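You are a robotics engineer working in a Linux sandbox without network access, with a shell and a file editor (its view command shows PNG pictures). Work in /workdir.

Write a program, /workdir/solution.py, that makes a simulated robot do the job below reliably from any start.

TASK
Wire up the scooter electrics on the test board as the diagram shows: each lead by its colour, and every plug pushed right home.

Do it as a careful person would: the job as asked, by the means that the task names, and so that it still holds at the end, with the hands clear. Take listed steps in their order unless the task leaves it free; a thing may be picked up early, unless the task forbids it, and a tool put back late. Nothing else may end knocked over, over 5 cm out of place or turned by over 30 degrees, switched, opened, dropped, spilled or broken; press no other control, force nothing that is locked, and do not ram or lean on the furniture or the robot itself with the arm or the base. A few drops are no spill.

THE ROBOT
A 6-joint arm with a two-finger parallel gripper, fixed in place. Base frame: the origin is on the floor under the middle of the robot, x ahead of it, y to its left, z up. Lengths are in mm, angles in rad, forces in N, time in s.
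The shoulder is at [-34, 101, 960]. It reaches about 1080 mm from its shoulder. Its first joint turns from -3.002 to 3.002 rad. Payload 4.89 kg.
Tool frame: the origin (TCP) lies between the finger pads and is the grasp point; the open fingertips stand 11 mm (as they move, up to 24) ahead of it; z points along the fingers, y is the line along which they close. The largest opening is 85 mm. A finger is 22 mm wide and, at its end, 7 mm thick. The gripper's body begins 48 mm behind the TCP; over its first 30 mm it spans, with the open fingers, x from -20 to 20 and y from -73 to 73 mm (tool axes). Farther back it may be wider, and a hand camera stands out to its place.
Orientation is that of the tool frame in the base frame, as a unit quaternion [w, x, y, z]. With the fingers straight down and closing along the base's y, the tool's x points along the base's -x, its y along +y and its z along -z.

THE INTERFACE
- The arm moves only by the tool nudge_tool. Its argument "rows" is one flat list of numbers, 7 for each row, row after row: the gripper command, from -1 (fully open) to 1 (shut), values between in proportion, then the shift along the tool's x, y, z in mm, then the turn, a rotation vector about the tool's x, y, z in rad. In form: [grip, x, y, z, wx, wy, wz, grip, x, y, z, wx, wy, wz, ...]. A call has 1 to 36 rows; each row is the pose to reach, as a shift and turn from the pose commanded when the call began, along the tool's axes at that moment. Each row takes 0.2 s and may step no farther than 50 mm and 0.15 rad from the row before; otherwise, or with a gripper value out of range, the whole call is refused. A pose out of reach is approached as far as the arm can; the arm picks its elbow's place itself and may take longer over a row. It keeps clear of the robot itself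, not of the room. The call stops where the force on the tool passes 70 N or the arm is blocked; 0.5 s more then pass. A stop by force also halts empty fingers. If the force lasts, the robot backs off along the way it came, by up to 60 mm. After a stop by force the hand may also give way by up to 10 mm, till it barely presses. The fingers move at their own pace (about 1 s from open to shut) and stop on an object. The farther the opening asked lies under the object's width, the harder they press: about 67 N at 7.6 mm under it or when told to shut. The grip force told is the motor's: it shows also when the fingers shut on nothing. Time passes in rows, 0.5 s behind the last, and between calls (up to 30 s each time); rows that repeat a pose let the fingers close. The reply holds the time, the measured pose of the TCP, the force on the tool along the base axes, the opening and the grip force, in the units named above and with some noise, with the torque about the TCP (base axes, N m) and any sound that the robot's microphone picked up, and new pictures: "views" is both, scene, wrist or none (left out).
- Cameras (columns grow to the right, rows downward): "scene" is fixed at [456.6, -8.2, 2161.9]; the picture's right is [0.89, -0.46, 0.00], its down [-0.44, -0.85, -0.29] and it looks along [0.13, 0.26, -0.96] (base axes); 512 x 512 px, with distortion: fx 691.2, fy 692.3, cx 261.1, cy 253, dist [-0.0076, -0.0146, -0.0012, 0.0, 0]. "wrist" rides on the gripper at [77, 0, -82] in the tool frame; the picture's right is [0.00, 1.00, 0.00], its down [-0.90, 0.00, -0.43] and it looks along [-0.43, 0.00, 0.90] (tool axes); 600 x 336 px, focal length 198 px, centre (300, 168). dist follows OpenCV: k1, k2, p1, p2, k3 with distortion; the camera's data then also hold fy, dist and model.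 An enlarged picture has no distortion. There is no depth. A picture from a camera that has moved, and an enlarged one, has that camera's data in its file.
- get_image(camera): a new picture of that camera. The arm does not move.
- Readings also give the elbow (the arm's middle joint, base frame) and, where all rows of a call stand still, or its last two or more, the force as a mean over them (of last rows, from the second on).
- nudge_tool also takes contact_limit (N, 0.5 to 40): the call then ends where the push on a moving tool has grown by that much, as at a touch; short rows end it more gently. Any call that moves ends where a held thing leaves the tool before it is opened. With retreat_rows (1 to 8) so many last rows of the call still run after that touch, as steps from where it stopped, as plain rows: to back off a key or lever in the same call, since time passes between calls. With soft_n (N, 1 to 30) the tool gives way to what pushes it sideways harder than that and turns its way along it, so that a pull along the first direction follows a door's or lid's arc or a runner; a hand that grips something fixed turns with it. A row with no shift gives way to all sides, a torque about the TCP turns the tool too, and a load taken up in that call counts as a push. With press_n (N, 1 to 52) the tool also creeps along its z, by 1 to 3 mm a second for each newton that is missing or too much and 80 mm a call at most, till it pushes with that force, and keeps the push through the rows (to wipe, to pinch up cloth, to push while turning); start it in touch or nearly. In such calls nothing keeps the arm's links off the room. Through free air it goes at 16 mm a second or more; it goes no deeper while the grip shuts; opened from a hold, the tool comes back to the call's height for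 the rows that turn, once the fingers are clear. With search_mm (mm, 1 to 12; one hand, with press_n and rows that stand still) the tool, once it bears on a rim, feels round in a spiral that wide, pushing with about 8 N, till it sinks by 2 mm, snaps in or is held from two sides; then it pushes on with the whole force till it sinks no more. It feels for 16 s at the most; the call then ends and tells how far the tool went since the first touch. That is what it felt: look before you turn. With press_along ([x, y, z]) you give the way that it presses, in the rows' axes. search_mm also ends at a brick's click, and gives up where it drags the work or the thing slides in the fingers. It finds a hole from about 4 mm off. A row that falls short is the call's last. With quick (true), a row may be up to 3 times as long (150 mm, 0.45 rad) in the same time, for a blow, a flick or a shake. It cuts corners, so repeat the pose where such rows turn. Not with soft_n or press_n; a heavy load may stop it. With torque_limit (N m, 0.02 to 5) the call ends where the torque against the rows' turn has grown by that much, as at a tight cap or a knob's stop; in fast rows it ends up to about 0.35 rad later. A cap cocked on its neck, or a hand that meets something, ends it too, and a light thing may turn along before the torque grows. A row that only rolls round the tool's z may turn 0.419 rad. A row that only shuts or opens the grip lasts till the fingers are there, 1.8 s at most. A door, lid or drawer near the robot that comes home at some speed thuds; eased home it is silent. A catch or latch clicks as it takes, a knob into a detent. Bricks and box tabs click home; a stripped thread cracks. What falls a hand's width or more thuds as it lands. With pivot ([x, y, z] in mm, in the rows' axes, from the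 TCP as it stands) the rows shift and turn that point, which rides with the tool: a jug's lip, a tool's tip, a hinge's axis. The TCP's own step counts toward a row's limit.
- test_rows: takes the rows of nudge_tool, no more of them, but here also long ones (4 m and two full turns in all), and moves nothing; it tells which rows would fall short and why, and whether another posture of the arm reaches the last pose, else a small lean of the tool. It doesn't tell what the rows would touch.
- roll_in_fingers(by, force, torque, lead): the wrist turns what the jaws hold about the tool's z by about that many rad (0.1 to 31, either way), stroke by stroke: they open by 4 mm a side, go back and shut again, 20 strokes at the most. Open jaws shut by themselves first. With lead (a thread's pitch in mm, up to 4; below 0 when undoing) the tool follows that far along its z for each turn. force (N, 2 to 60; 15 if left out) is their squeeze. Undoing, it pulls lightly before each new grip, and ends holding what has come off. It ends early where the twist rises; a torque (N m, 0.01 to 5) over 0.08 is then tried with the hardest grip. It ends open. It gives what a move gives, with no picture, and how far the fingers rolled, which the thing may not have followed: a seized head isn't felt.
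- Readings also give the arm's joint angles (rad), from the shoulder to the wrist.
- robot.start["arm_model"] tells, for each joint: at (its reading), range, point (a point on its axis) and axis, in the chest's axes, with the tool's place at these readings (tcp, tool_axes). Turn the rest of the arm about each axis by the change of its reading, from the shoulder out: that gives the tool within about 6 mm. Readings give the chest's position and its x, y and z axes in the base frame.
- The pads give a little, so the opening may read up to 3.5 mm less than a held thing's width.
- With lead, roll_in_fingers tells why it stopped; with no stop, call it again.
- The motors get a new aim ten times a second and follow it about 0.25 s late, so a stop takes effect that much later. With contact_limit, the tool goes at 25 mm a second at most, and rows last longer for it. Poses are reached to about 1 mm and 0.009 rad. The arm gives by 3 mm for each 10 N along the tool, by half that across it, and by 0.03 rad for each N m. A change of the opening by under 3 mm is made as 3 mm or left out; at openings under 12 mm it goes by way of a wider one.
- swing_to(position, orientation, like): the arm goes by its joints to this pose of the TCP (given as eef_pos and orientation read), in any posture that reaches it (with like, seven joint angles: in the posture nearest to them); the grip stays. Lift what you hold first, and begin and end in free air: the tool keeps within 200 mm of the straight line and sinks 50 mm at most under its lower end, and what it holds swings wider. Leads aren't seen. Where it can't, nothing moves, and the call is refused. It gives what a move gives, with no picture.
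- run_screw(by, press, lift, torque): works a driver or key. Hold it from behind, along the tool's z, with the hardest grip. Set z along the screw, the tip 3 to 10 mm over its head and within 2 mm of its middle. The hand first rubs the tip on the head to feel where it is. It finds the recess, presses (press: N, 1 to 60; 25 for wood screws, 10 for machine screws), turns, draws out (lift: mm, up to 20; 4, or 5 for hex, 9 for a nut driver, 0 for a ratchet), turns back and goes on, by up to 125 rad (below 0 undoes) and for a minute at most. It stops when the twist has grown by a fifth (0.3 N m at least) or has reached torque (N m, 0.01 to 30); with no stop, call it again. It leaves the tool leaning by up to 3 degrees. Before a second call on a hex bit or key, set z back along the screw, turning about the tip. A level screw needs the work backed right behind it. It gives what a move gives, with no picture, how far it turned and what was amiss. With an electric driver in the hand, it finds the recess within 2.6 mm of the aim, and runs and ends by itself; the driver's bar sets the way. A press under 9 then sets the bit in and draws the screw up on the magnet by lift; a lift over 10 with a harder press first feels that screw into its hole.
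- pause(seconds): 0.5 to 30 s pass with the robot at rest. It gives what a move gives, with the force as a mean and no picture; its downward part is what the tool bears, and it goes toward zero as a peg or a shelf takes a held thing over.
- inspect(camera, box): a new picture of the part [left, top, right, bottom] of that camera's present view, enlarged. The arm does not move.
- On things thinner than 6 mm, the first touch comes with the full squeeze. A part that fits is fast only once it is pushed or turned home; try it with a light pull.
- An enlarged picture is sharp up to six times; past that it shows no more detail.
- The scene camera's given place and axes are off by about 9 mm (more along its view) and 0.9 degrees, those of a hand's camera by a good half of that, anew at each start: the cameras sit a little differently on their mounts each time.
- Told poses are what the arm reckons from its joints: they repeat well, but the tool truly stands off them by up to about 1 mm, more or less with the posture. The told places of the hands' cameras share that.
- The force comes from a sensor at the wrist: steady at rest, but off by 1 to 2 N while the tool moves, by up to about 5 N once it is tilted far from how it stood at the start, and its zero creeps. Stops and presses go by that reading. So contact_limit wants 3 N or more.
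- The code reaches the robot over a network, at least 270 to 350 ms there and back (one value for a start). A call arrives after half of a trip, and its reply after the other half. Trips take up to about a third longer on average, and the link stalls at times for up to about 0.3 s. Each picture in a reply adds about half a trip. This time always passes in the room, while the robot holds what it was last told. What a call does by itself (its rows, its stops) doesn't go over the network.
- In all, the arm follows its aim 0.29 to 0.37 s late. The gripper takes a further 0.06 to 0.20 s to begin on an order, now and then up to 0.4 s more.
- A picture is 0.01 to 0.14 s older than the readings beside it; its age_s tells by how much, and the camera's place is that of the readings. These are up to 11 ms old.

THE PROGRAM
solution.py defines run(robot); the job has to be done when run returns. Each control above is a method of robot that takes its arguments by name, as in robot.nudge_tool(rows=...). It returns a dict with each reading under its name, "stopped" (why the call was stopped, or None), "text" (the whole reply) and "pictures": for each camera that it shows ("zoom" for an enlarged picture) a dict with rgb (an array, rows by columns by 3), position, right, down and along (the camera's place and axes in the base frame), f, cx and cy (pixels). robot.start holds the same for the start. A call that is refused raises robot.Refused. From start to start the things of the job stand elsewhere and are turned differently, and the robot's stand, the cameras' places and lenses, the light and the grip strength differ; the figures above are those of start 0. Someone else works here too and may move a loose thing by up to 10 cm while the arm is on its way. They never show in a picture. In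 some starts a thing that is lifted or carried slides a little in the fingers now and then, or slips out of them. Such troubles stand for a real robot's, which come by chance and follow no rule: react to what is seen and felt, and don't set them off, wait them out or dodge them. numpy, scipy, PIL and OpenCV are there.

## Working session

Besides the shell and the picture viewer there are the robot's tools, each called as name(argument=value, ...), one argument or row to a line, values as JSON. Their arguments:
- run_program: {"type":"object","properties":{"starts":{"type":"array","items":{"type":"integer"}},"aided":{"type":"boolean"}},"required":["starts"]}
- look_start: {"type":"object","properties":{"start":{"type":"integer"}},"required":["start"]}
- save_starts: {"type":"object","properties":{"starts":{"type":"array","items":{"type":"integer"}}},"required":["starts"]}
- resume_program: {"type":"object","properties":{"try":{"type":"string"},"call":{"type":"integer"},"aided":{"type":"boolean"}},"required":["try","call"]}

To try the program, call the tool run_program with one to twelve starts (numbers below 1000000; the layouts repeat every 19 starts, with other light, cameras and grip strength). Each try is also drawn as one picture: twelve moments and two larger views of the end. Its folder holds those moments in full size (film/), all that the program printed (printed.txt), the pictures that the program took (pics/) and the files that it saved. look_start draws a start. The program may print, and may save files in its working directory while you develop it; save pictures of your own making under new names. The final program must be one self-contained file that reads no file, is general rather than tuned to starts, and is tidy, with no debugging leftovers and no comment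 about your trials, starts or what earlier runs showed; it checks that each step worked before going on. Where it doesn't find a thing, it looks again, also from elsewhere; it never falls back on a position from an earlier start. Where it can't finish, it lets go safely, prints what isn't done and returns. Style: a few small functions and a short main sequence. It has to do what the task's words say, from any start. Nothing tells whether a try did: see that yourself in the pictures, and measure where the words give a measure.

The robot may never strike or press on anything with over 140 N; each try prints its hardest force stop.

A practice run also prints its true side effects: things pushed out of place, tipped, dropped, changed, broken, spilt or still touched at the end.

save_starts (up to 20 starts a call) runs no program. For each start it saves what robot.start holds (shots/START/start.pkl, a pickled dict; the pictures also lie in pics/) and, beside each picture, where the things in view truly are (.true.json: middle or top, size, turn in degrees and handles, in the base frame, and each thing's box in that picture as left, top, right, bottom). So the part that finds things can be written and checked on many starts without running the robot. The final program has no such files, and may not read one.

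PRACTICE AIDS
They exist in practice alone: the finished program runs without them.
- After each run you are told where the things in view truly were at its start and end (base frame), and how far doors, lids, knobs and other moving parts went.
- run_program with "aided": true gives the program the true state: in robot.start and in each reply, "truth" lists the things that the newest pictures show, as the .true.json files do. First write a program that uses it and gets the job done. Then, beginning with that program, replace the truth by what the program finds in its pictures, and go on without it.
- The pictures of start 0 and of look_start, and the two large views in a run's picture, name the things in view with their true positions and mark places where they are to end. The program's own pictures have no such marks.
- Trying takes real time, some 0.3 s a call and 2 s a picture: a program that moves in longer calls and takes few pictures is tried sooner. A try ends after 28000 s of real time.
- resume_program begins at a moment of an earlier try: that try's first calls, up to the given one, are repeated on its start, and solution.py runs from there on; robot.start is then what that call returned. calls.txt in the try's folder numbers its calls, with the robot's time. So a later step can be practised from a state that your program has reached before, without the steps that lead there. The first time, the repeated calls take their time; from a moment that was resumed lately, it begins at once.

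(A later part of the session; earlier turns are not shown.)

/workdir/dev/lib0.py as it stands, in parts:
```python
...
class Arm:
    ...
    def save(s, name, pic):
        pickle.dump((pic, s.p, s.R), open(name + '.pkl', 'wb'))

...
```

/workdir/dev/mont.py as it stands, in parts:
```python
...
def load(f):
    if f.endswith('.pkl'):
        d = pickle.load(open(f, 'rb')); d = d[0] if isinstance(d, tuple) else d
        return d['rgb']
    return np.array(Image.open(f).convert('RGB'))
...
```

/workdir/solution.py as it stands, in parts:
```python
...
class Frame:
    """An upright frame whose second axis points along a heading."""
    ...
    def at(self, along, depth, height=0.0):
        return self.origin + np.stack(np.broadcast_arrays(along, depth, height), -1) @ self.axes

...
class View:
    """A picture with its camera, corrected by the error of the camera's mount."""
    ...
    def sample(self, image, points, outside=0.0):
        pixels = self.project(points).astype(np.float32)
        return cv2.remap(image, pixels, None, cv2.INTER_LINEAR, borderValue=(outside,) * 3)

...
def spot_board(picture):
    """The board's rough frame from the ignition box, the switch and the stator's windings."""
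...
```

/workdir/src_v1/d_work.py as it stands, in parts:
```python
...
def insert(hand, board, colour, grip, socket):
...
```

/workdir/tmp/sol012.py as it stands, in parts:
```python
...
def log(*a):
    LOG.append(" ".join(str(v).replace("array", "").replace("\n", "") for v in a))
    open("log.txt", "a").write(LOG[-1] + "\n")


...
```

run_program(
  starts=[98,140,179,219,259,299,338,377,404,446,486,517],
)

```text
start 98: the program ran to its end; ended at 13 s after 6 calls; force stops 0; side effects: none; picture: runs/025_start98/film.png
truly, at the start (base frame, mm): yellow lead middle [251.0, 320.0, 743.0]; yellow plug middle [332.0, 376.0, 746.0], turned -77.0 degrees; yellow plug middle [349.0, 306.0, 746.0], turned -77.0 degrees; red lead middle [417.0, 230.0, 743.0]; red plug middle [439.0, 326.0, 746.0], turned -35.0 degrees; red plug middle [499.0, 286.0, 746.0], turned -35.0 degrees; white lead middle [502.0, 97.0, 743.0]; white plug middle [552.0, 182.0, 746.0], turned -52.0 degrees; white plug middle [597.0, 125.0, 746.0], turned -52.0 degrees; purple lead middle [608.0, 39.0, 743.0]; purple plug middle [656.0, 125.0, 746.0], turned -51.0 degrees; purple plug middle [702.0, 69.0, 746.0], turned -51.0 degrees; blue lead middle [697.0, -113.0, 743.0]; blue plug middle [726.0, -19.0, 746.0], turned -38.0 degrees; blue plug middle [782.0, -64.0, 746.0], turned -38.0 degrees; green lead middle [788.0, -199.0, 743.0]
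truly, at the end (base frame, mm): yellow lead middle [251.0, 320.0, 743.0]; yellow plug middle [332.0, 376.0, 746.0], turned -77.0 degrees; yellow plug middle [349.0, 306.0, 746.0], turned -77.0 degrees; red lead middle [417.0, 230.0, 743.0]; red plug middle [439.0, 326.0, 746.0], turned -35.0 degrees; red plug middle [499.0, 286.0, 746.0], turned -35.0 degrees; white lead middle [502.0, 97.0, 743.0]; white plug middle [552.0, 182.0, 746.0], turned -52.0 degrees; white plug middle [597.0, 125.0, 746.0], turned -52.0 degrees; purple lead middle [608.0, 39.0, 743.0]; purple plug middle [656.0, 125.0, 746.0], turned -51.0 degrees; purple plug middle [702.0, 69.0, 746.0], turned -51.0 degrees; blue lead middle [697.0, -113.0, 743.0]; blue plug middle [726.0, -19.0, 746.0], turned -38.0 degrees; blue plug middle [782.0, -64.0, 746.0], turned -38.0 degrees; green lead middle [788.0, -199.0, 743.0]
Looking again: the board is not in view
Looking again: the board is not in view
Looking again: the board is not in view
Not done: the board is not in view.

start 140: the program ran to its end; ended at 13 s after 6 calls; force stops 0; side effects: none; picture: runs/025_start140/film.png
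truly, at the start (base frame, mm): yellow lead middle [275.0, 519.0, 743.0]; yellow plug middle [304.0, 613.0, 746.0], turned -39.0 degrees; yellow plug middle [361.0, 568.0, 746.0], turned -39.0 degrees; red lead middle [307.0, 407.0, 743.0]; red plug middle [379.0, 474.0, 746.0], turned -69.0 degrees; red plug middle [405.0, 407.0, 746.0], turned -69.0 degrees; white lead middle [459.0, 327.0, 743.0]; white plug middle [496.0, 419.0, 746.0], turned -43.0 degrees; white plug middle [549.0, 370.0, 746.0], turned -43.0 degrees; purple lead middle [545.0, 226.0, 743.0]; purple plug middle [579.0, 319.0, 746.0], turned -41.0 degrees; purple plug middle [633.0, 271.0, 746.0], turned -41.0 degrees; blue lead middle [602.0, 107.0, 743.0]; blue plug middle [624.0, 203.0, 746.0], turned -34.0 degrees; blue plug middle [684.0, 163.0, 746.0], turned -34.0 degrees; green lead middle [770.0, 46.0, 743.0]
truly, at the end (base frame, mm): yellow lead middle [275.0, 519.0, 743.0]; yellow plug middle [304.0, 613.0, 746.0], turned -39.0 degrees; yellow plug middle [361.0, 568.0, 746.0], turned -39.0 degrees; red lead middle [307.0, 407.0, 743.0]; red plug middle [379.0, 474.0, 746.0], turned -69.0 degrees; red plug middle [405.0, 407.0, 746.0], turned -69.0 degrees; white lead middle [459.0, 327.0, 743.0]; white plug middle [496.0, 419.0, 746.0], turned -43.0 degrees; white plug middle [549.0, 370.0, 746.0], turned -43.0 degrees; purple lead middle [545.0, 226.0, 743.0]; purple plug middle [579.0, 319.0, 746.0], turned -41.0 degrees; purple plug middle [633.0, 271.0, 746.0], turned -41.0 degrees; blue lead middle [602.0, 107.0, 743.0]; blue plug middle [624.0, 203.0, 746.0], turned -34.0 degrees; blue plug middle [684.0, 163.0, 746.0], turned -34.0 degrees; green lead middle [770.0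, 46.0, 743.0]
Looking again: the board is not in view
Looking again: the board is not in view
Looking again: the board is not in view
Not done: the board is not in view.

start 179: the program ran to its end; ended at 619 s after 292 calls; force stops 0; side effects: none; picture: runs/025_start179/film.png
truly, at the start (base frame, mm): yellow lead middle [403.0, 422.0, 743.0]; yellow plug middle [440.0, 513.0, 746.0], turned -44.0 degrees; yellow plug middle [492.0, 463.0, 746.0], turned -44.0 degrees; red lead middle [456.0, 337.0, 743.0]; red plug middle [521.0, 411.0, 746.0], turned -62.0 degrees; red plug middle [554.0, 348.0, 746.0], turned -62.0 degrees; white lead middle [557.0, 278.0, 743.0]; white plug middle [637.0, 336.0, 746.0], turned -75.0 degrees; white plug middle [655.0, 267.0, 746.0], turned -75.0 degrees; purple lead middle [759.0, 147.0, 743.0]; purple plug middle [752.0, 245.0, 746.0], turned -17.0 degrees; purple plug middle [821.0, 223.0, 746.0], turned -17.0 degrees; blue lead middle [639.0, 113.0, 742.0]; blue plug middle [704.0, 187.0, 746.0], turned -62.0 degrees; blue plug middle [737.0, 124.0, 747.0], turned -63.0 degrees; green lead middle [854.0, 10.0, 743.0]
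truly, at the end (base frame, mm): yellow lead middle [591.0, 395.0, 766.0]; yellow plug middle [575.0, 518.0, 782.0], turned -45.0 degrees; yellow plug middle [712.0, 380.0, 782.0], turned -45.0 degrees; red lead middle [690.0, 294.0, 765.0]; red plug middle [677.0, 416.0, 782.0], turned -45.0 degrees; red plug middle [811.0, 281.0, 782.0], turned -45.0 degrees; white lead middle [499.0, 474.0, 764.0]; white plug middle [507.0, 585.0, 781.0], turned -46.0 degrees; white plug middle [610.0, 483.0, 782.0], turned -45.0 degrees; purple lead middle [913.0, 62.0, 766.0]; purple plug middle [918.0, 175.0, 782.0], turned -45.0 degrees; purple plug middle [1027.0, 66.0, 782.0], turned -45.0 degrees; blue lead middle [759.0, 223.0, 768.0]; blue plug middle [748.0, 345.0, 782.0], turned -44.0 degrees; blue plug middle [882.0, 211.0, 782.0], turned -45.0 degrees; green lead middle [854.0, 126.0, 767.0]
All leads are plugged in.

start 219: the program ran to its end; ended at 687 s after 326 calls; force stops 0; side effects: none; picture: runs/025_start219/film.png
truly, at the start (base frame, mm): yellow lead middle [157.0, 441.0, 743.0]; yellow plug middle [176.0, 538.0, 746.0], turned -33.0 degrees; yellow plug middle [236.0, 499.0, 746.0], turned -33.0 degrees; red lead middle [284.0, 274.0, 743.0]; red plug middle [352.0, 346.0, 746.0], turned -65.0 degrees; red plug middle [382.0, 281.0, 746.0], turned -65.0 degrees; white lead middle [378.0, 305.0, 743.0]; white plug middle [423.0, 393.0, 746.0], turned -48.0 degrees; white plug middle [471.0, 340.0, 746.0], turned -48.0 degrees; purple lead middle [488.0, 186.0, 743.0]; purple plug middle [501.0, 284.0, 746.0], turned -29.0 degrees; purple plug middle [564.0, 249.0, 746.0], turned -29.0 degrees; blue lead middle [497.0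, 94.0, 743.0]; blue plug middle [575.0, 153.0, 746.0], turned -74.0 degrees; blue plug middle [595.0, 84.0, 746.0], turned -74.0 degrees; green lead middle [726.0, -84.0, 743.0]
truly, at the end (base frame, mm): yellow lead middle [378.0, 395.0, 766.0]; yellow plug middle [363.0, 518.0, 782.0], turned -45.0 degrees; yellow plug middle [500.0, 380.0, 782.0], turned -46.0 degrees; red lead middle [478.0, 293.0, 763.0]; red plug middle [465.0, 415.0, 782.0], turned -45.0 degrees; red plug middle [599.0, 281.0, 781.0], turned -46.0 degrees; white lead middle [287.0, 474.0, 764.0]; white plug middle [295.0, 585.0, 782.0], turned -46.0 degrees; white plug middle [398.0, 483.0, 782.0], turned -45.0 degrees; purple lead middle [701.0, 62.0, 765.0]; purple plug middle [706.0, 175.0, 782.0], turned -45.0 degrees; purple plug middle [815.0, 65.0, 782.0], turned -44.0 degrees; blue lead middle [548.0, 223.0, 766.0]; blue plug middle [536.0, 345.0, 782.0], turned -44.0 degrees; blue plug middle [670.0, 210.0, 782.0], turned -45.0 degrees; green lead middle [641.0, 126.0, 767.0]
Setback with the green lead: the plug was not heard to snap in.
All leads are plugged in.

start 259: the program ran to its end; ended at 642 s after 296 calls; force stops 0; side effects: none; picture: runs/025_start259/film.png
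truly, at the start (base frame, mm): yellow lead middle [324.0, 438.0, 743.0]; yellow plug middle [329.0, 537.0, 746.0], turned -25.0 degrees; yellow plug middle [395.0, 507.0, 746.0], turned -25.0 degrees; red lead middle [443.0, 404.0, 743.0]; red plug middle [482.0, 495.0, 746.0], turned -45.0 degrees; red plug middle [533.0, 444.0, 746.0], turned -45.0 degrees; white lead middle [516.0, 293.0, 743.0]; white plug middle [557.0, 384.0, 746.0], turned -46.0 degrees; white plug middle [607.0, 332.0, 746.0], turned -46.0 degrees; purple lead middle [592.0, 187.0, 743.0]; purple plug middle [638.0, 274.0, 746.0], turned -50.0 degrees; purple plug middle [685.0, 219.0, 746.0], turned -50.0 degrees; blue lead middle [673.0, 94.0, 743.0]; blue plug middle [710.0, 185.0, 746.0], turned -43.0 degrees; blue plug middle [762.0, 136.0, 746.0], turned -43.0 degrees; green lead middle [741.0, -24.0, 743.0]
truly, at the end (base frame, mm): yellow lead middle [484.0, 430.0, 766.0]; yellow plug middle [469.0, 553.0, 782.0], turned -45.0 degrees; yellow plug middle [606.0, 416.0, 782.0], turned -46.0 degrees; red lead middle [584.0, 329.0, 763.0]; red plug middle [571.0, 451.0, 782.0], turned -45.0 degrees; red plug middle [705.0, 317.0, 782.0], turned -45.0 degrees; white lead middle [393.0, 509.0, 764.0]; white plug middle [401.0, 621.0, 782.0], turned -45.0 degrees; white plug middle [504.0, 518.0, 782.0], turned -45.0 degrees; purple lead middle [811.0, 96.0, 762.0]; purple plug middle [812.0, 210.0, 782.0], turned -45.0 degrees; purple plug middle [921.0, 101.0, 782.0], turned -45.0 degrees; blue lead middle [655.0, 259.0, 765.0]; blue plug middle [642.0, 380.0, 782.0], turned -44.0 degrees; blue plug middle [776.0, 246.0, 782.0], turned -45.0 degrees; green lead middle [749.0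, 163.0, 762.0]
All leads are plugged in.

start 299: the program ran to its end; ended at 667 s after 307 calls; force stops 0; side effects: none; picture: runs/025_start299/film.png
truly, at the start (base frame, mm): yellow lead middle [325.0, 430.0, 743.0]; yellow plug middle [335.0, 528.0, 746.0], turned -27.0 degrees; yellow plug middle [399.0, 495.0, 746.0], turned -27.0 degrees; red lead middle [407.0, 316.0, 743.0]; red plug middle [422.0, 413.0, 746.0], turned -30.0 degrees; red plug middle [484.0, 377.0, 746.0], turned -30.0 degrees; white lead middle [499.0, 175.0, 743.0]; white plug middle [499.0, 274.0, 746.0], turned -21.0 degrees; white plug middle [566.0, 248.0, 746.0], turned -21.0 degrees; purple lead middle [577.0, 134.0, 743.0]; purple plug middle [639.0, 211.0, 746.0], turned -61.0 degrees; purple plug middle [674.0, 148.0, 746.0], turned -61.0 degrees; blue lead middle [695.0, 31.0, 743.0]; blue plug middle [712.0, 127.0, 746.0], turned -31.0 degrees; blue plug middle [774.0, 90.0, 746.0], turned -31.0 degrees; green lead middle [738.0, -94.0, 743.0]
truly, at the end (base frame, mm): yellow lead middle [485.0, 360.0, 765.0]; yellow plug middle [469.0, 483.0, 782.0], turned -45.0 degrees; yellow plug middle [606.0, 345.0, 782.0], turned -45.0 degrees; red lead middle [584.0, 259.0, 764.0]; red plug middle [571.0, 380.0, 782.0], turned -45.0 degrees; red plug middle [705.0, 246.0, 782.0], turned -45.0 degrees; white lead middle [391.0, 443.0, 762.0]; white plug middle [401.0, 550.0, 782.0], turned -45.0 degrees; white plug middle [504.0, 447.0, 782.0], turned -45.0 degrees; purple lead middle [807.0, 26.0, 766.0]; purple plug middle [812.0, 140.0, 782.0], turned -44.0 degrees; purple plug middle [921.0, 30.0, 782.0], turned -45.0 degrees; blue lead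 middle [654.0, 188.0, 767.0]; blue plug middle [642.0, 310.0, 782.0], turned -44.0 degrees; blue plug middle [776.0, 175.0, 782.0], turned -45.0 degrees; green lead middle [748.0, 91.0, 767.0]
Setback with the yellow lead: the pin did not go in.
All leads are plugged in.

start 338: the program ran to its end; ended at 722 s after 330 calls; force stops 0; side effects: none; picture: runs/025_start338/film.png
truly, at the start (base frame, mm): yellow lead middle [295.0, 447.0, 743.0]; yellow plug middle [340.0, 534.0, 746.0], turned -48.0 degrees; yellow plug middle [388.0, 481.0, 746.0], turned -48.0 degrees; red lead middle [371.0, 279.0, 743.0]; red plug middle [384.0, 377.0, 746.0], turned -29.0 degrees; red plug middle [447.0, 341.0, 746.0], turned -29.0 degrees; white lead middle [478.0, 175.0, 743.0]; white plug middle [524.0, 262.0, 746.0], turned -49.0 degrees; white plug middle [571.0, 208.0, 746.0], turned -49.0 degrees; purple lead middle [606.0, 149.0, 743.0]; purple plug middle [648.0, 238.0, 746.0], turned -47.0 degrees; purple plug middle [698.0, 186.0, 746.0], turned -47.0 degrees; blue lead middle [696.0, -7.0, 743.0]; blue plug middle [707.0, 91.0, 746.0], turned -28.0 degrees; blue plug middle [771.0, 57.0, 746.0], turned -28.0 degrees; green lead middle [776.0, -67.0, 743.0]
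truly, at the end (base frame, mm): yellow lead middle [484.0, 359.0, 767.0]; yellow plug middle [468.0, 483.0, 782.0], turned -45.0 degrees; yellow plug middle [606.0, 345.0, 782.0], turned -45.0 degrees; red lead middle [584.0, 258.0, 765.0]; red plug middle [571.0, 380.0, 782.0], turned -45.0 degrees; red plug middle [705.0, 246.0, 782.0], turned -46.0 degrees; white lead middle [395.0, 443.0, 770.0]; white plug middle [401.0, 550.0, 782.0], turned -47.0 degrees; white plug middle [503.0, 448.0, 782.0], turned -42.0 degrees; purple lead middle [807.0, 26.0, 766.0]; purple plug middle [812.0, 140.0, 782.0], turned -45.0 degrees; purple plug middle [921.0, 30.0, 782.0], turned -45.0 degrees; blue lead middle [654.0, 188.0, 768.0]; blue plug middle [642.0, 310.0, 782.0], turned -45.0 degrees; blue plug middle [776.0, 175.0, 782.0], turned -45.0 degrees; green lead middle [748.0, 91.0, 767.0]
All leads are plugged in.

start 377: the program ran to its end; ended at 650 s after 298 calls; force stops 0; side effects: none; picture: runs/025_start377/film.png
truly, at the start (base frame, mm): yellow lead middle [304.0, 411.0, 743.0]; yellow plug middle [299.0, 509.0, 746.0], turned -18.0 degrees; yellow plug middle [367.0, 486.0, 746.0], turned -18.0 degrees; red lead middle [390.0, 345.0, 743.0]; red plug middle [427.0, 437.0, 746.0], turned -44.0 degrees; red plug middle [479.0, 387.0, 746.0], turned -44.0 degrees; white lead middle [545.0, 213.0, 743.0]; white plug middle [577.0, 306.0, 746.0], turned -40.0 degrees; white plug middle [632.0, 260.0, 746.0], turned -40.0 degrees; purple lead middle [600.0, 222.0, 744.0]; purple plug middle [639.0, 312.0, 746.0], turned -45.0 degrees; purple plug middle [691.0, 261.0, 746.0], turned -45.0 degrees; blue lead middle [705.0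, 115.0, 743.0]; blue plug middle [707.0, 214.0, 746.0], turned -23.0 degrees; blue plug middle [774.0, 186.0, 746.0], turned -23.0 degrees; green lead middle [744.0, 38.0, 743.0]
truly, at the end (base frame, mm): yellow lead middle [485.0, 430.0, 767.0]; yellow plug middle [469.0, 553.0, 782.0], turned -45.0 degrees; yellow plug middle [606.0, 416.0, 782.0], turned -46.0 degrees; red lead middle [584.0, 329.0, 764.0]; red plug middle [571.0, 451.0, 782.0], turned -45.0 degrees; red plug middle [705.0, 317.0, 782.0], turned -46.0 degrees; white lead middle [393.0, 509.0, 764.0]; white plug middle [401.0, 621.0, 782.0], turned -46.0 degrees; white plug middle [504.0, 518.0, 782.0], turned -45.0 degrees; purple lead middle [810.0, 97.0, 762.0]; purple plug middle [812.0, 210.0, 782.0], turned -45.0 degrees; purple plug middle [921.0, 101.0, 782.0], turned -45.0 degrees; blue lead middle [654.0, 258.0, 766.0]; blue plug middle [642.0, 380.0, 782.0], turned -44.0 degrees; blue plug middle [776.0, 246.0, 782.0], turned -45.0 degrees; green lead middle [749.0, 163.0, 762.0]
All leads are plugged in.

start 404: the program ran to its end; ended at 623 s after 299 calls; force stops 0; side effects: none; picture: runs/025_start404/film.png
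truly, at the start (base frame, mm): yellow lead middle [289.0, 332.0, 742.0]; yellow plug middle [353.0, 407.0, 746.0], turned -62.0 degrees; yellow plug middle [387.0, 344.0, 746.0], turned -62.0 degrees; red lead middle [471.0, 266.0, 743.0]; red plug middle [488.0, 363.0, 746.0], turned -32.0 degrees; red plug middle [550.0, 326.0, 746.0], turned -32.0 degrees; white lead middle [536.0, 211.0, 743.0]; white plug middle [604.0, 282.0, 746.0], turned -65.0 degrees; white plug middle [634.0, 217.0, 746.0], turned -65.0 degrees; purple lead middle [617.0, 130.0, 743.0]; purple plug middle [686.0, 200.0, 746.0], turned -66.0 degrees; purple plug middle [715.0, 134.0, 746.0], turned -66.0 degrees; blue lead middle [671.0, -5.0, 743.0]; blue plug middle [751.0, 53.0, 746.0], turned -75.0 degrees; blue plug middle [769.0, -17.0, 746.0], turned -75.0 degrees; green lead middle [791.0, -133.0, 743.0]
truly, at the end (base frame, mm): yellow lead middle [555.0, 289.0, 766.0]; yellow plug middle [539.0, 412.0, 782.0], turned -45.0 degrees; yellow plug middle [677.0, 274.0, 782.0], turned -46.0 degrees; red lead middle [655.0, 187.0, 763.0]; red plug middle [642.0, 309.0, 782.0], turned -45.0 degrees; red plug middle [776.0, 175.0, 782.0], turned -46.0 degrees; white lead middle [464.0, 368.0, 764.0]; white plug middle [472.0, 479.0, 782.0], turned -45.0 degrees; white plug middle [575.0, 377.0, 782.0], turned -45.0 degrees; purple lead middle [878.0, -45.0, 765.0]; purple plug middle [882.0, 69.0, 782.0], turned -44.0 degrees; purple plug middle [992.0, -41.0, 782.0], turned -45.0 degrees; blue lead middle [724.0, 117.0, 766.0]; blue plug middle [713.0, 239.0, 782.0], turned -44.0 degrees; blue plug middle [846.0, 103.0, 782.0], turned -45.0 degrees; green lead middle [819.0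, 20.0, 765.0]
All leads are plugged in.

start 446: the program ran to its end; ended at 619 s after 289 calls; force stops 0; side effects: none; picture: runs/025_start446/film.png
truly, at the start (base frame, mm): yellow lead middle [359.0, 606.0, 743.0]; yellow plug middle [399.0, 696.0, 746.0], turned -45.0 degrees; yellow plug middle [450.0, 645.0, 746.0], turned -45.0 degrees; red lead middle [510.0, 311.0, 741.0]; red plug middle [510.0, 410.0, 746.0], turned -22.0 degrees; red plug middle [577.0, 384.0, 747.0], turned -22.0 degrees; white lead middle [593.0, 367.0, 743.0]; white plug middle [604.0, 465.0, 746.0], turned -28.0 degrees; white plug middle [668.0, 431.0, 746.0], turned -28.0 degrees; purple lead middle [671.0, 306.0, 743.0]; purple plug middle [734.0, 382.0, 746.0], turned -61.0 degrees; purple plug middle [769.0, 319.0, 746.0], turned -61.0 degrees; blue lead middle [762.0, 169.0, 743.0]; blue plug middle [804.0, 255.0, 746.0], turned -44.0 degrees; blue plug middle [856.0, 204.0, 746.0], turned -44.0 degrees; green lead middle [741.0, 76.0, 741.0]
truly, at the end (base frame, mm): yellow lead middle [555.0, 501.0, 766.0]; yellow plug middle [539.0, 624.0, 782.0], turned -45.0 degrees; yellow plug middle [677.0, 486.0, 782.0], turned -46.0 degrees; red lead middle [655.0, 400.0, 764.0]; red plug middle [642.0, 522.0, 782.0], turned -45.0 degrees; red plug middle [776.0, 388.0, 782.0], turned -46.0 degrees; white lead middle [464.0, 580.0, 764.0]; white plug middle [472.0, 691.0, 782.0], turned -45.0 degrees; white plug middle [574.0, 589.0, 782.0], turned -45.0 degrees; purple lead middle [878.0, 168.0, 765.0]; purple plug middle [882.0, 281.0, 782.0], turned -45.0 degrees; purple plug middle [992.0, 172.0, 782.0], turned -45.0 degrees; blue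 lead middle [724.0, 331.0, 767.0]; blue plug middle [713.0, 451.0, 782.0], turned -44.0 degrees; blue plug middle [847.0, 317.0, 782.0], turned -45.0 degrees; green lead middle [818.0, 233.0, 766.0]
All leads are plugged in.

start 486: the program ran to its end; ended at 655 s after 293 calls; force stops 0; side effects: none; picture: runs/025_start486/film.png
truly, at the start (base frame, mm): yellow lead middle [279.0, 485.0, 743.0]; yellow plug middle [330.0, 569.0, 746.0], turned -53.0 degrees; yellow plug middle [374.0, 512.0, 746.0], turned -53.0 degrees; red lead middle [411.0, 242.0, 743.0]; red plug middle [395.0, 340.0, 746.0], turned -12.0 degrees; red plug middle [465.0, 325.0, 746.0], turned -12.0 degrees; white lead middle [518.0, 181.0, 743.0]; white plug middle [506.0, 279.0, 746.0], turned -14.0 degrees; white plug middle [576.0, 261.0, 746.0], turned -14.0 degrees; purple lead middle [626.0, 129.0, 743.0]; purple plug middle [648.0, 225.0, 746.0], turned -34.0 degrees; purple plug middle [707.0, 185.0, 746.0], turned -34.0 degrees; blue lead middle [710.0, 29.0, 743.0]; blue plug middle [740.0, 123.0, 746.0], turned -39.0 degrees; blue plug middle [796.0, 77.0, 746.0], turned -39.0 degrees; green lead middle [817.0, -61.0, 743.0]
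truly, at the end (base frame, mm): yellow lead middle [484.0, 360.0, 766.0]; yellow plug middle [468.0, 483.0, 782.0], turned -45.0 degrees; yellow plug middle [606.0, 345.0, 782.0], turned -46.0 degrees; red lead middle [584.0, 258.0, 763.0]; red plug middle [571.0, 380.0, 782.0], turned -45.0 degrees; red plug middle [705.0, 246.0, 782.0], turned -46.0 degrees; white lead middle [393.0, 438.0, 764.0]; white plug middle [401.0, 550.0, 782.0], turned -45.0 degrees; white plug middle [504.0, 447.0, 782.0], turned -45.0 degrees; purple lead middle [807.0, 26.0, 767.0]; purple plug middle [812.0, 140.0, 782.0], turned -44.0 degrees; purple plug middle [921.0, 30.0, 782.0], turned -45.0 degrees; blue lead middle [654.0, 188.0, 765.0]; blue plug middle [642.0, 309.0, 781.0], turned -44.0 degrees; blue plug middle [776.0, 175.0, 782.0], turned -45.0 degrees; green lead middle [748.0, 91.0, 766.0]
All leads are plugged in.

start 517: the program ran to its end; ended at 14 s after 6 calls; force stops 0; side effects: none; picture: runs/025_start517/film.png
truly, at the start (base frame, mm): yellow lead middle [416.0, 409.0, 743.0]; yellow plug middle [430.0, 506.0, 746.0], turned -29.0 degrees; yellow plug middle [492.0, 471.0, 746.0], turned -29.0 degrees; red lead middle [523.0, 375.0, 743.0]; red plug middle [564.0, 465.0, 746.0], turned -46.0 degrees; red plug middle [614.0, 413.0, 746.0], turned -46.0 degrees; white lead middle [611.0, 260.0, 743.0]; white plug middle [659.0, 346.0, 746.0], turned -50.0 degrees; white plug middle [705.0, 291.0, 746.0], turned -50.0 degrees; purple lead middle [715.0, 166.0, 743.0]; purple plug middle [750.0, 258.0, 746.0], turned -42.0 degrees; purple plug middle [803.0, 210.0, 746.0], turned -42.0 degrees; blue lead middle [651.0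, 114.0, 742.0]; blue plug middle [724.0, 179.0, 747.0], turned -69.0 degrees; blue plug middle [749.0, 113.0, 746.0], turned -69.0 degrees; green lead middle [874.0, 12.0, 743.0]
truly, at the end (base frame, mm): yellow lead middle [416.0, 409.0, 743.0]; yellow plug middle [430.0, 506.0, 746.0], turned -29.0 degrees; yellow plug middle [492.0, 471.0, 746.0], turned -29.0 degrees; red lead middle [523.0, 375.0, 743.0]; red plug middle [564.0, 465.0, 746.0], turned -46.0 degrees; red plug middle [614.0, 413.0, 746.0], turned -46.0 degrees; white lead middle [611.0, 260.0, 743.0]; white plug middle [659.0, 346.0, 746.0], turned -50.0 degrees; white plug middle [705.0, 291.0, 746.0], turned -50.0 degrees; purple lead middle [715.0, 166.0, 743.0]; purple plug middle [750.0, 258.0, 746.0], turned -42.0 degrees; purple plug middle [803.0, 210.0, 746.0], turned -42.0 degrees; blue lead middle [651.0, 114.0, 742.0]; blue plug middle [724.0, 179.0, 747.0], turned -69.0 degrees; blue plug middle [749.0, 113.0, 746.0], turned -69.0 degrees; green lead middle [874.0, 12.0, 743.0]
Looking again: the board is not in view
Looking again: the board is not in view
Looking again: the board is not in view
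Not done: the board is not in view.
```

```bash
cd /workdir; ls runs/025_start98/pics; python3 - <<'E'
import glob, numpy as np
from PIL import Image
ims=[np.array(Image.open(sorted(glob.glob(f'runs/025_start{n}/pics/*scene.png'))[0]).convert('RGB')) for n in (98,140,517)]
Image.fromarray(np.hstack(ims)).save('tmp/m.png')
E
cat dev/t01.py 2>/dev/null | head -5; ls dev shots
```

```text
000_scene.json
000_scene.png
000_wrist.json
000_wrist.png
002_scene.json
002_scene.png
004_scene.json
004_scene.png
006_scene.json
006_scene.png
dev:
ba0.py
debug.py
e1.py
e2.py
e3.py
e4.py
e5.py
e6.py
ed.py
fb.py
lib0.py
mkres.py
mont.py
off.py
pics.py
reach.py
reach2.py
runlib.py
sum.sh
t1.py
t10.py
t11.py
t12.py
t13.py
t14.py
t15.py
t2.py
t20.py
t21.py
t22.py
t3.py
t4.py
t5.py
t6.py
t7.py
t8.py
t9.py
tr.sh

shots:
0
1
10
11
12
13
14
15
16
17
18
19
2
20
21
22
23
24
25
26
27
28
29
3
30
31
32
33
34
35
36
37
38
4
5
6
7
8
9
```

View /workdir/tmp/m.png

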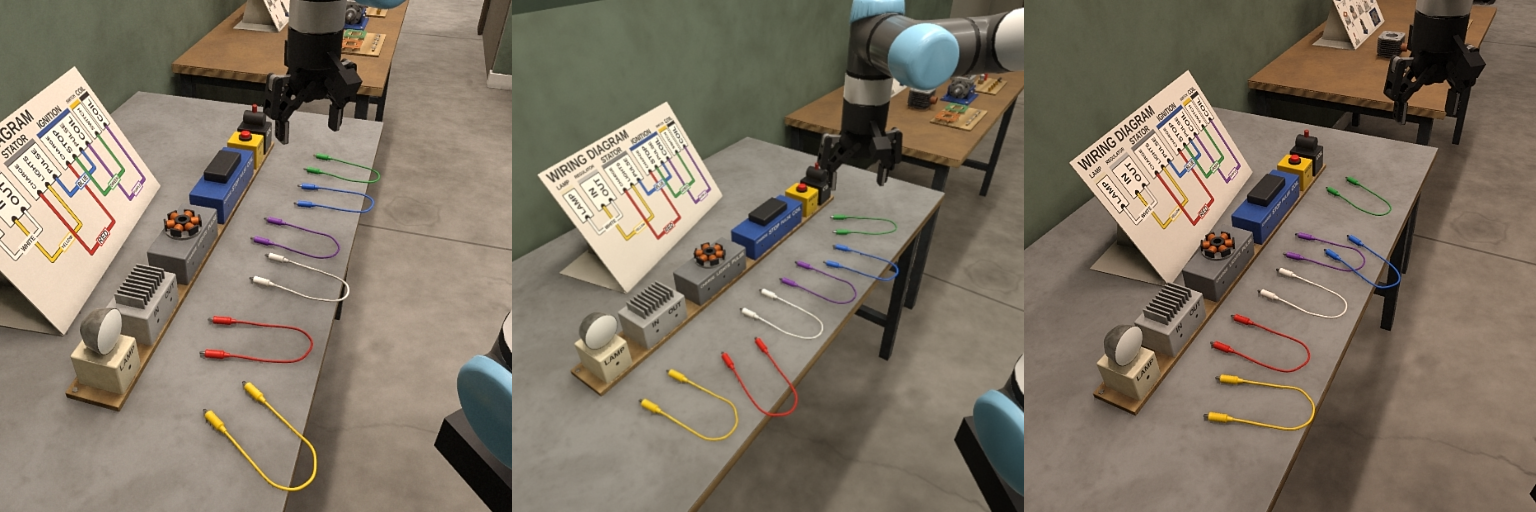

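save_starts(
  starts=[98,140,517,179,219,259,299,338,377,404,446,486,1001,2002,3003,4004,5005,6006,7007,8008],
)

```text
shots/98: start.pkl, pics/000_scene.true.json, pics/000_wrist.true.json
shots/140: start.pkl, pics/000_scene.true.json, pics/000_wrist.true.json
shots/517: start.pkl, pics/000_scene.true.json, pics/000_wrist.true.json
shots/179: start.pkl, pics/000_scene.true.json, pics/000_wrist.true.json
shots/219: start.pkl, pics/000_scene.true.json, pics/000_wrist.true.json
shots/259: start.pkl, pics/000_scene.true.json, pics/000_wrist.true.json
shots/299: start.pkl, pics/000_scene.true.json, pics/000_wrist.true.json
shots/338: start.pkl, pics/000_scene.true.json, pics/000_wrist.true.json
shots/377: start.pkl, pics/000_scene.true.json, pics/000_wrist.true.json
shots/404: start.pkl, pics/000_scene.true.json, pics/000_wrist.true.json
shots/446: start.pkl, pics/000_scene.true.json, pics/000_wrist.true.json
shots/486: start.pkl, pics/000_scene.true.json, pics/000_wrist.true.json
shots/1001: start.pkl, pics/000_scene.true.json, pics/000_wrist.true.json
shots/2002: start.pkl, pics/000_scene.true.json, pics/000_wrist.true.json
shots/3003: start.pkl, pics/000_scene.true.json, pics/000_wrist.true.json
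shots/4004: start.pkl, pics/000_scene.true.json, pics/000_wrist.true.json
shots/5005: start.pkl, pics/000_scene.true.json, pics/000_wrist.true.json
shots/6006: start.pkl, pics/000_scene.true.json, pics/000_wrist.true.json
shots/7007: start.pkl, pics/000_scene.true.json, pics/000_wrist.true.json
shots/8008: start.pkl, pics/000_scene.true.json, pics/000_wrist.true.json
```

save_starts(
  starts=[9009,10010,21011,32012,43013,54014,65015,76016,87017,98018,109019,220020,331021,442022,553023,664024,775025,886026,997027,123456],
)

```text
shots/9009: start.pkl, pics/000_scene.true.json, pics/000_wrist.true.json
shots/10010: start.pkl, pics/000_scene.true.json, pics/000_wrist.true.json
shots/21011: start.pkl, pics/000_scene.true.json, pics/000_wrist.true.json
shots/32012: start.pkl, pics/000_scene.true.json, pics/000_wrist.true.json
shots/43013: start.pkl, pics/000_scene.true.json, pics/000_wrist.true.json
shots/54014: start.pkl, pics/000_scene.true.json, pics/000_wrist.true.json
shots/65015: start.pkl, pics/000_scene.true.json, pics/000_wrist.true.json
shots/76016: start.pkl, pics/000_scene.true.json, pics/000_wrist.true.json
shots/87017: start.pkl, pics/000_scene.true.json, pics/000_wrist.true.json
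shots/98018: start.pkl, pics/000_scene.true.json, pics/000_wrist.true.json
shots/109019: start.pkl, pics/000_scene.true.json, pics/000_wrist.true.json
shots/220020: start.pkl, pics/000_scene.true.json, pics/000_wrist.true.json
shots/331021: start.pkl, pics/000_scene.true.json, pics/000_wrist.true.json
shots/442022: start.pkl, pics/000_scene.true.json, pics/000_wrist.true.json
shots/553023: start.pkl, pics/000_scene.true.json, pics/000_wrist.true.json
shots/664024: start.pkl, pics/000_scene.true.json, pics/000_wrist.true.json
shots/775025: start.pkl, pics/000_scene.true.json, pics/000_wrist.true.json
shots/886026: start.pkl, pics/000_scene.true.json, pics/000_wrist.true.json
shots/997027: start.pkl, pics/000_scene.true.json, pics/000_wrist.true.json
shots/123456: start.pkl, pics/000_scene.true.json, pics/000_wrist.true.json
```

save_starts(
  starts=[600,601,602,603,604,605,606,607,608,609,610,611,612,613,614,615,616,617,618,619],
)

```text
shots/600: start.pkl, pics/000_scene.true.json, pics/000_wrist.true.json
shots/601: start.pkl, pics/000_scene.true.json, pics/000_wrist.true.json
shots/602: start.pkl, pics/000_scene.true.json, pics/000_wrist.true.json
shots/603: start.pkl, pics/000_scene.true.json, pics/000_wrist.true.json
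shots/604: start.pkl, pics/000_scene.true.json, pics/000_wrist.true.json
shots/605: start.pkl, pics/000_scene.true.json, pics/000_wrist.true.json
shots/606: start.pkl, pics/000_scene.true.json, pics/000_wrist.true.json
shots/607: start.pkl, pics/000_scene.true.json, pics/000_wrist.true.json
shots/608: start.pkl, pics/000_scene.true.json, pics/000_wrist.true.json
shots/609: start.pkl, pics/000_scene.true.json, pics/000_wrist.true.json
shots/610: start.pkl, pics/000_scene.true.json, pics/000_wrist.true.json
shots/611: start.pkl, pics/000_scene.true.json, pics/000_wrist.true.json
shots/612: start.pkl, pics/000_scene.true.json, pics/000_wrist.true.json
shots/613: start.pkl, pics/000_scene.true.json, pics/000_wrist.true.json
shots/614: start.pkl, pics/000_scene.true.json, pics/000_wrist.true.json
shots/615: start.pkl, pics/000_scene.true.json, pics/000_wrist.true.json
shots/616: start.pkl, pics/000_scene.true.json, pics/000_wrist.true.json
shots/617: start.pkl, pics/000_scene.true.json, pics/000_wrist.true.json
shots/618: start.pkl, pics/000_scene.true.json, pics/000_wrist.true.json
shots/619: start.pkl, pics/000_scene.true.json, pics/000_wrist.true.json
```

```bash
cd /workdir; cat > dev/t23.py <<'E'
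import sys,os,pickle; sys.path.insert(0,'.')
from solution import *
from PIL import Image
np.set_printoptions(suppress=True,linewidth=200)
ns=sorted(map(int,os.listdir('shots')))
ref={}; odd=[]; stats=[]
for n in ns:
    s=pickle.load(open(f'shots/{n}/start.pkl','rb')); p=s['pictures']['scene']; w=s['pictures']['wrist']
    try: b=spot_board(p); r=np.r_[b.origin[:2].round(),round(b.heading,2)]
    except Failed as e: r=str(e)
    if n<19: ref[n]=r
    bad=isinstance(r,str) or np.linalg.norm(r[:2]-ref[n%19][:2])>70
    stats.append([*s['eef_pos'],*s['chest position'],*s['arm_model']['point'][0],w['f'],*w['rgb'].shape[:2],p['f'],*p['rgb'].shape[:2],len(w.get('dist',[]))])
    if p['along'][2]>-0.85 or bad:
        print(n,n%19,np.round(p['position']),np.round(p['along'],2),round(p['f']),r,'BAD' if bad else ''); odd.append(p['rgb'])
print(len(ns),len(odd)); S=np.array(stats); print(S.min(0).round()); print(S.max(0).round())
while len(odd)%6: odd.append(odd[0]*0)
M=np.vstack([np.hstack(odd[k:k+6]) for k in range(0,len(odd),6)])
Image.fromarray(cv2.resize(M,None,fx=0.5,fy=0.5,interpolation=cv2.INTER_AREA)).save('tmp/m.png')
E
python3 dev/t23.py
```

```text
98 3 [ -66.  530. 1387.] [ 0.68 -0.38 -0.63] 533 the board is not in view BAD
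140 7 [-185.  479. 1409.] [ 0.78 -0.13 -0.61] 451 the board is not in view BAD
517 4 [ -29.  543. 1447.] [ 0.72 -0.26 -0.64] 506 the board is not in view BAD
618 10 [-539.  480. 1602.] [ 0.79 -0.1  -0.6 ] 691 the board is not in view BAD
99 4
[ 168. -238.  997.   -0.   -0.  960.   60.    0.    0.  198.  336.  600.  383.  512.  512.    0.]
[ 634.  611. 1104.    0.    0.  960.   60.    0.    0.  198.  336.  600.  691.  512.  512.    0.]
```

View /workdir/tmp/m.png

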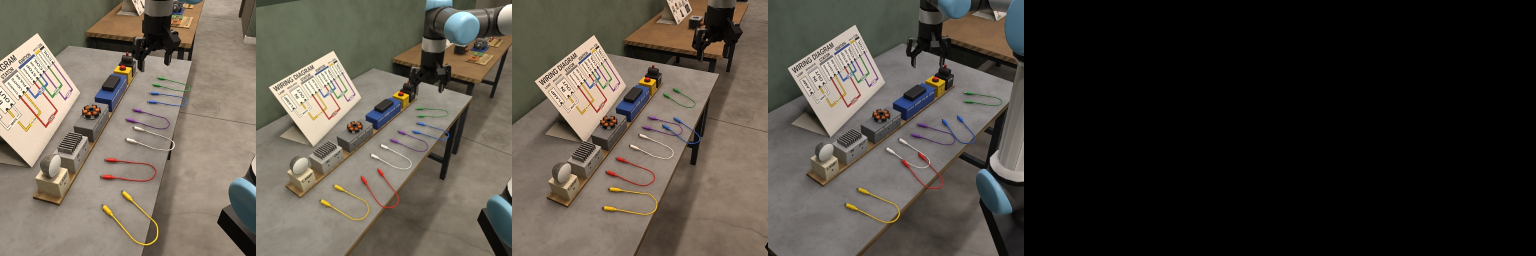

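```bash
cd /workdir; cat > dev/origins.py <<'E'
import glob,re,numpy as np
ORIG={}
for f in sorted(glob.glob('runs/01[2-5]_*/log.txt')+glob.glob('runs/01[0-4]_*/printed.txt')):
    n=int(re.search(r'start(\d+)',f)[1]); L=[l for l in open(f) if l.startswith('survey')]
    if len(L)>=4:
        x=[float(v) for v in re.findall(r'-?\d+\.?\d*(?:e-?\d+)?',L[-1])]; ORIG[n%19]=(x[2:5],x[5])
E
cat > dev/t24.py <<'E'
import sys,os,pickle; sys.path.insert(0,'.'); sys.path.insert(0,'dev')
from solution import *
from origins import ORIG
from PIL import Image
print(sorted(ORIG)); print({k:np.round(v[0][:2]).tolist() for k,v in ORIG.items()})
ims=[]
for n,h in ((0,65),(98,65),(98,90),(517,65),(517,90)):
    p=pickle.load(open(f'shots/{n}/start.pkl','rb'))['pictures']['scene']; b=Frame(*ORIG[n%19]); v=View(p)
    a,d=np.meshgrid(np.arange(180,800,0.5),np.arange(110,-40,-0.5))
    im=v.sample(p['rgb'],b.at(a,d,h))
    for k in range(200,800,50): cv2.line(im,((k-180)*2,0),((k-180)*2,12),(0,255,255),1); cv2.putText(im,str(k),((k-180)*2,24),0,0.4,(0,255,255))
    for k in (0,50,100): cv2.line(im,(0,(110-k)*2),(1240,(110-k)*2),(0,255,255),1)
    ims.append(im)
Image.fromarray(cv2.resize(np.vstack(ims),None,fx=0.75,fy=0.75,interpolation=cv2.INTER_AREA)).save('tmp/m.png')
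E
python3 dev/t24.py
```

```text
[0, 1, 2, 3, 4, 5, 6, 7, 8, 9, 10, 11, 12, 13, 14, 15, 16, 17, 18]
{1: [482.0, 488.0], 6: [375.0, 666.0], 10: [306.0, 594.0], 13: [482.0, 702.0], 0: [446.0, 665.0], 2: [517.0, 594.0], 8: [517.0, 596.0], 9: [484.0, 702.0], 11: [412.0, 560.0], 12: [410.0, 631.0], 14: [411.0, 558.0], 15: [412.0, 561.0], 16: [412.0, 630.0], 17: [482.0, 629.0], 3: [447.0, 453.0], 4: [517.0, 594.0], 5: [482.0, 488.0], 7: [376.0, 667.0], 18: [482.0, 630.0]}
```

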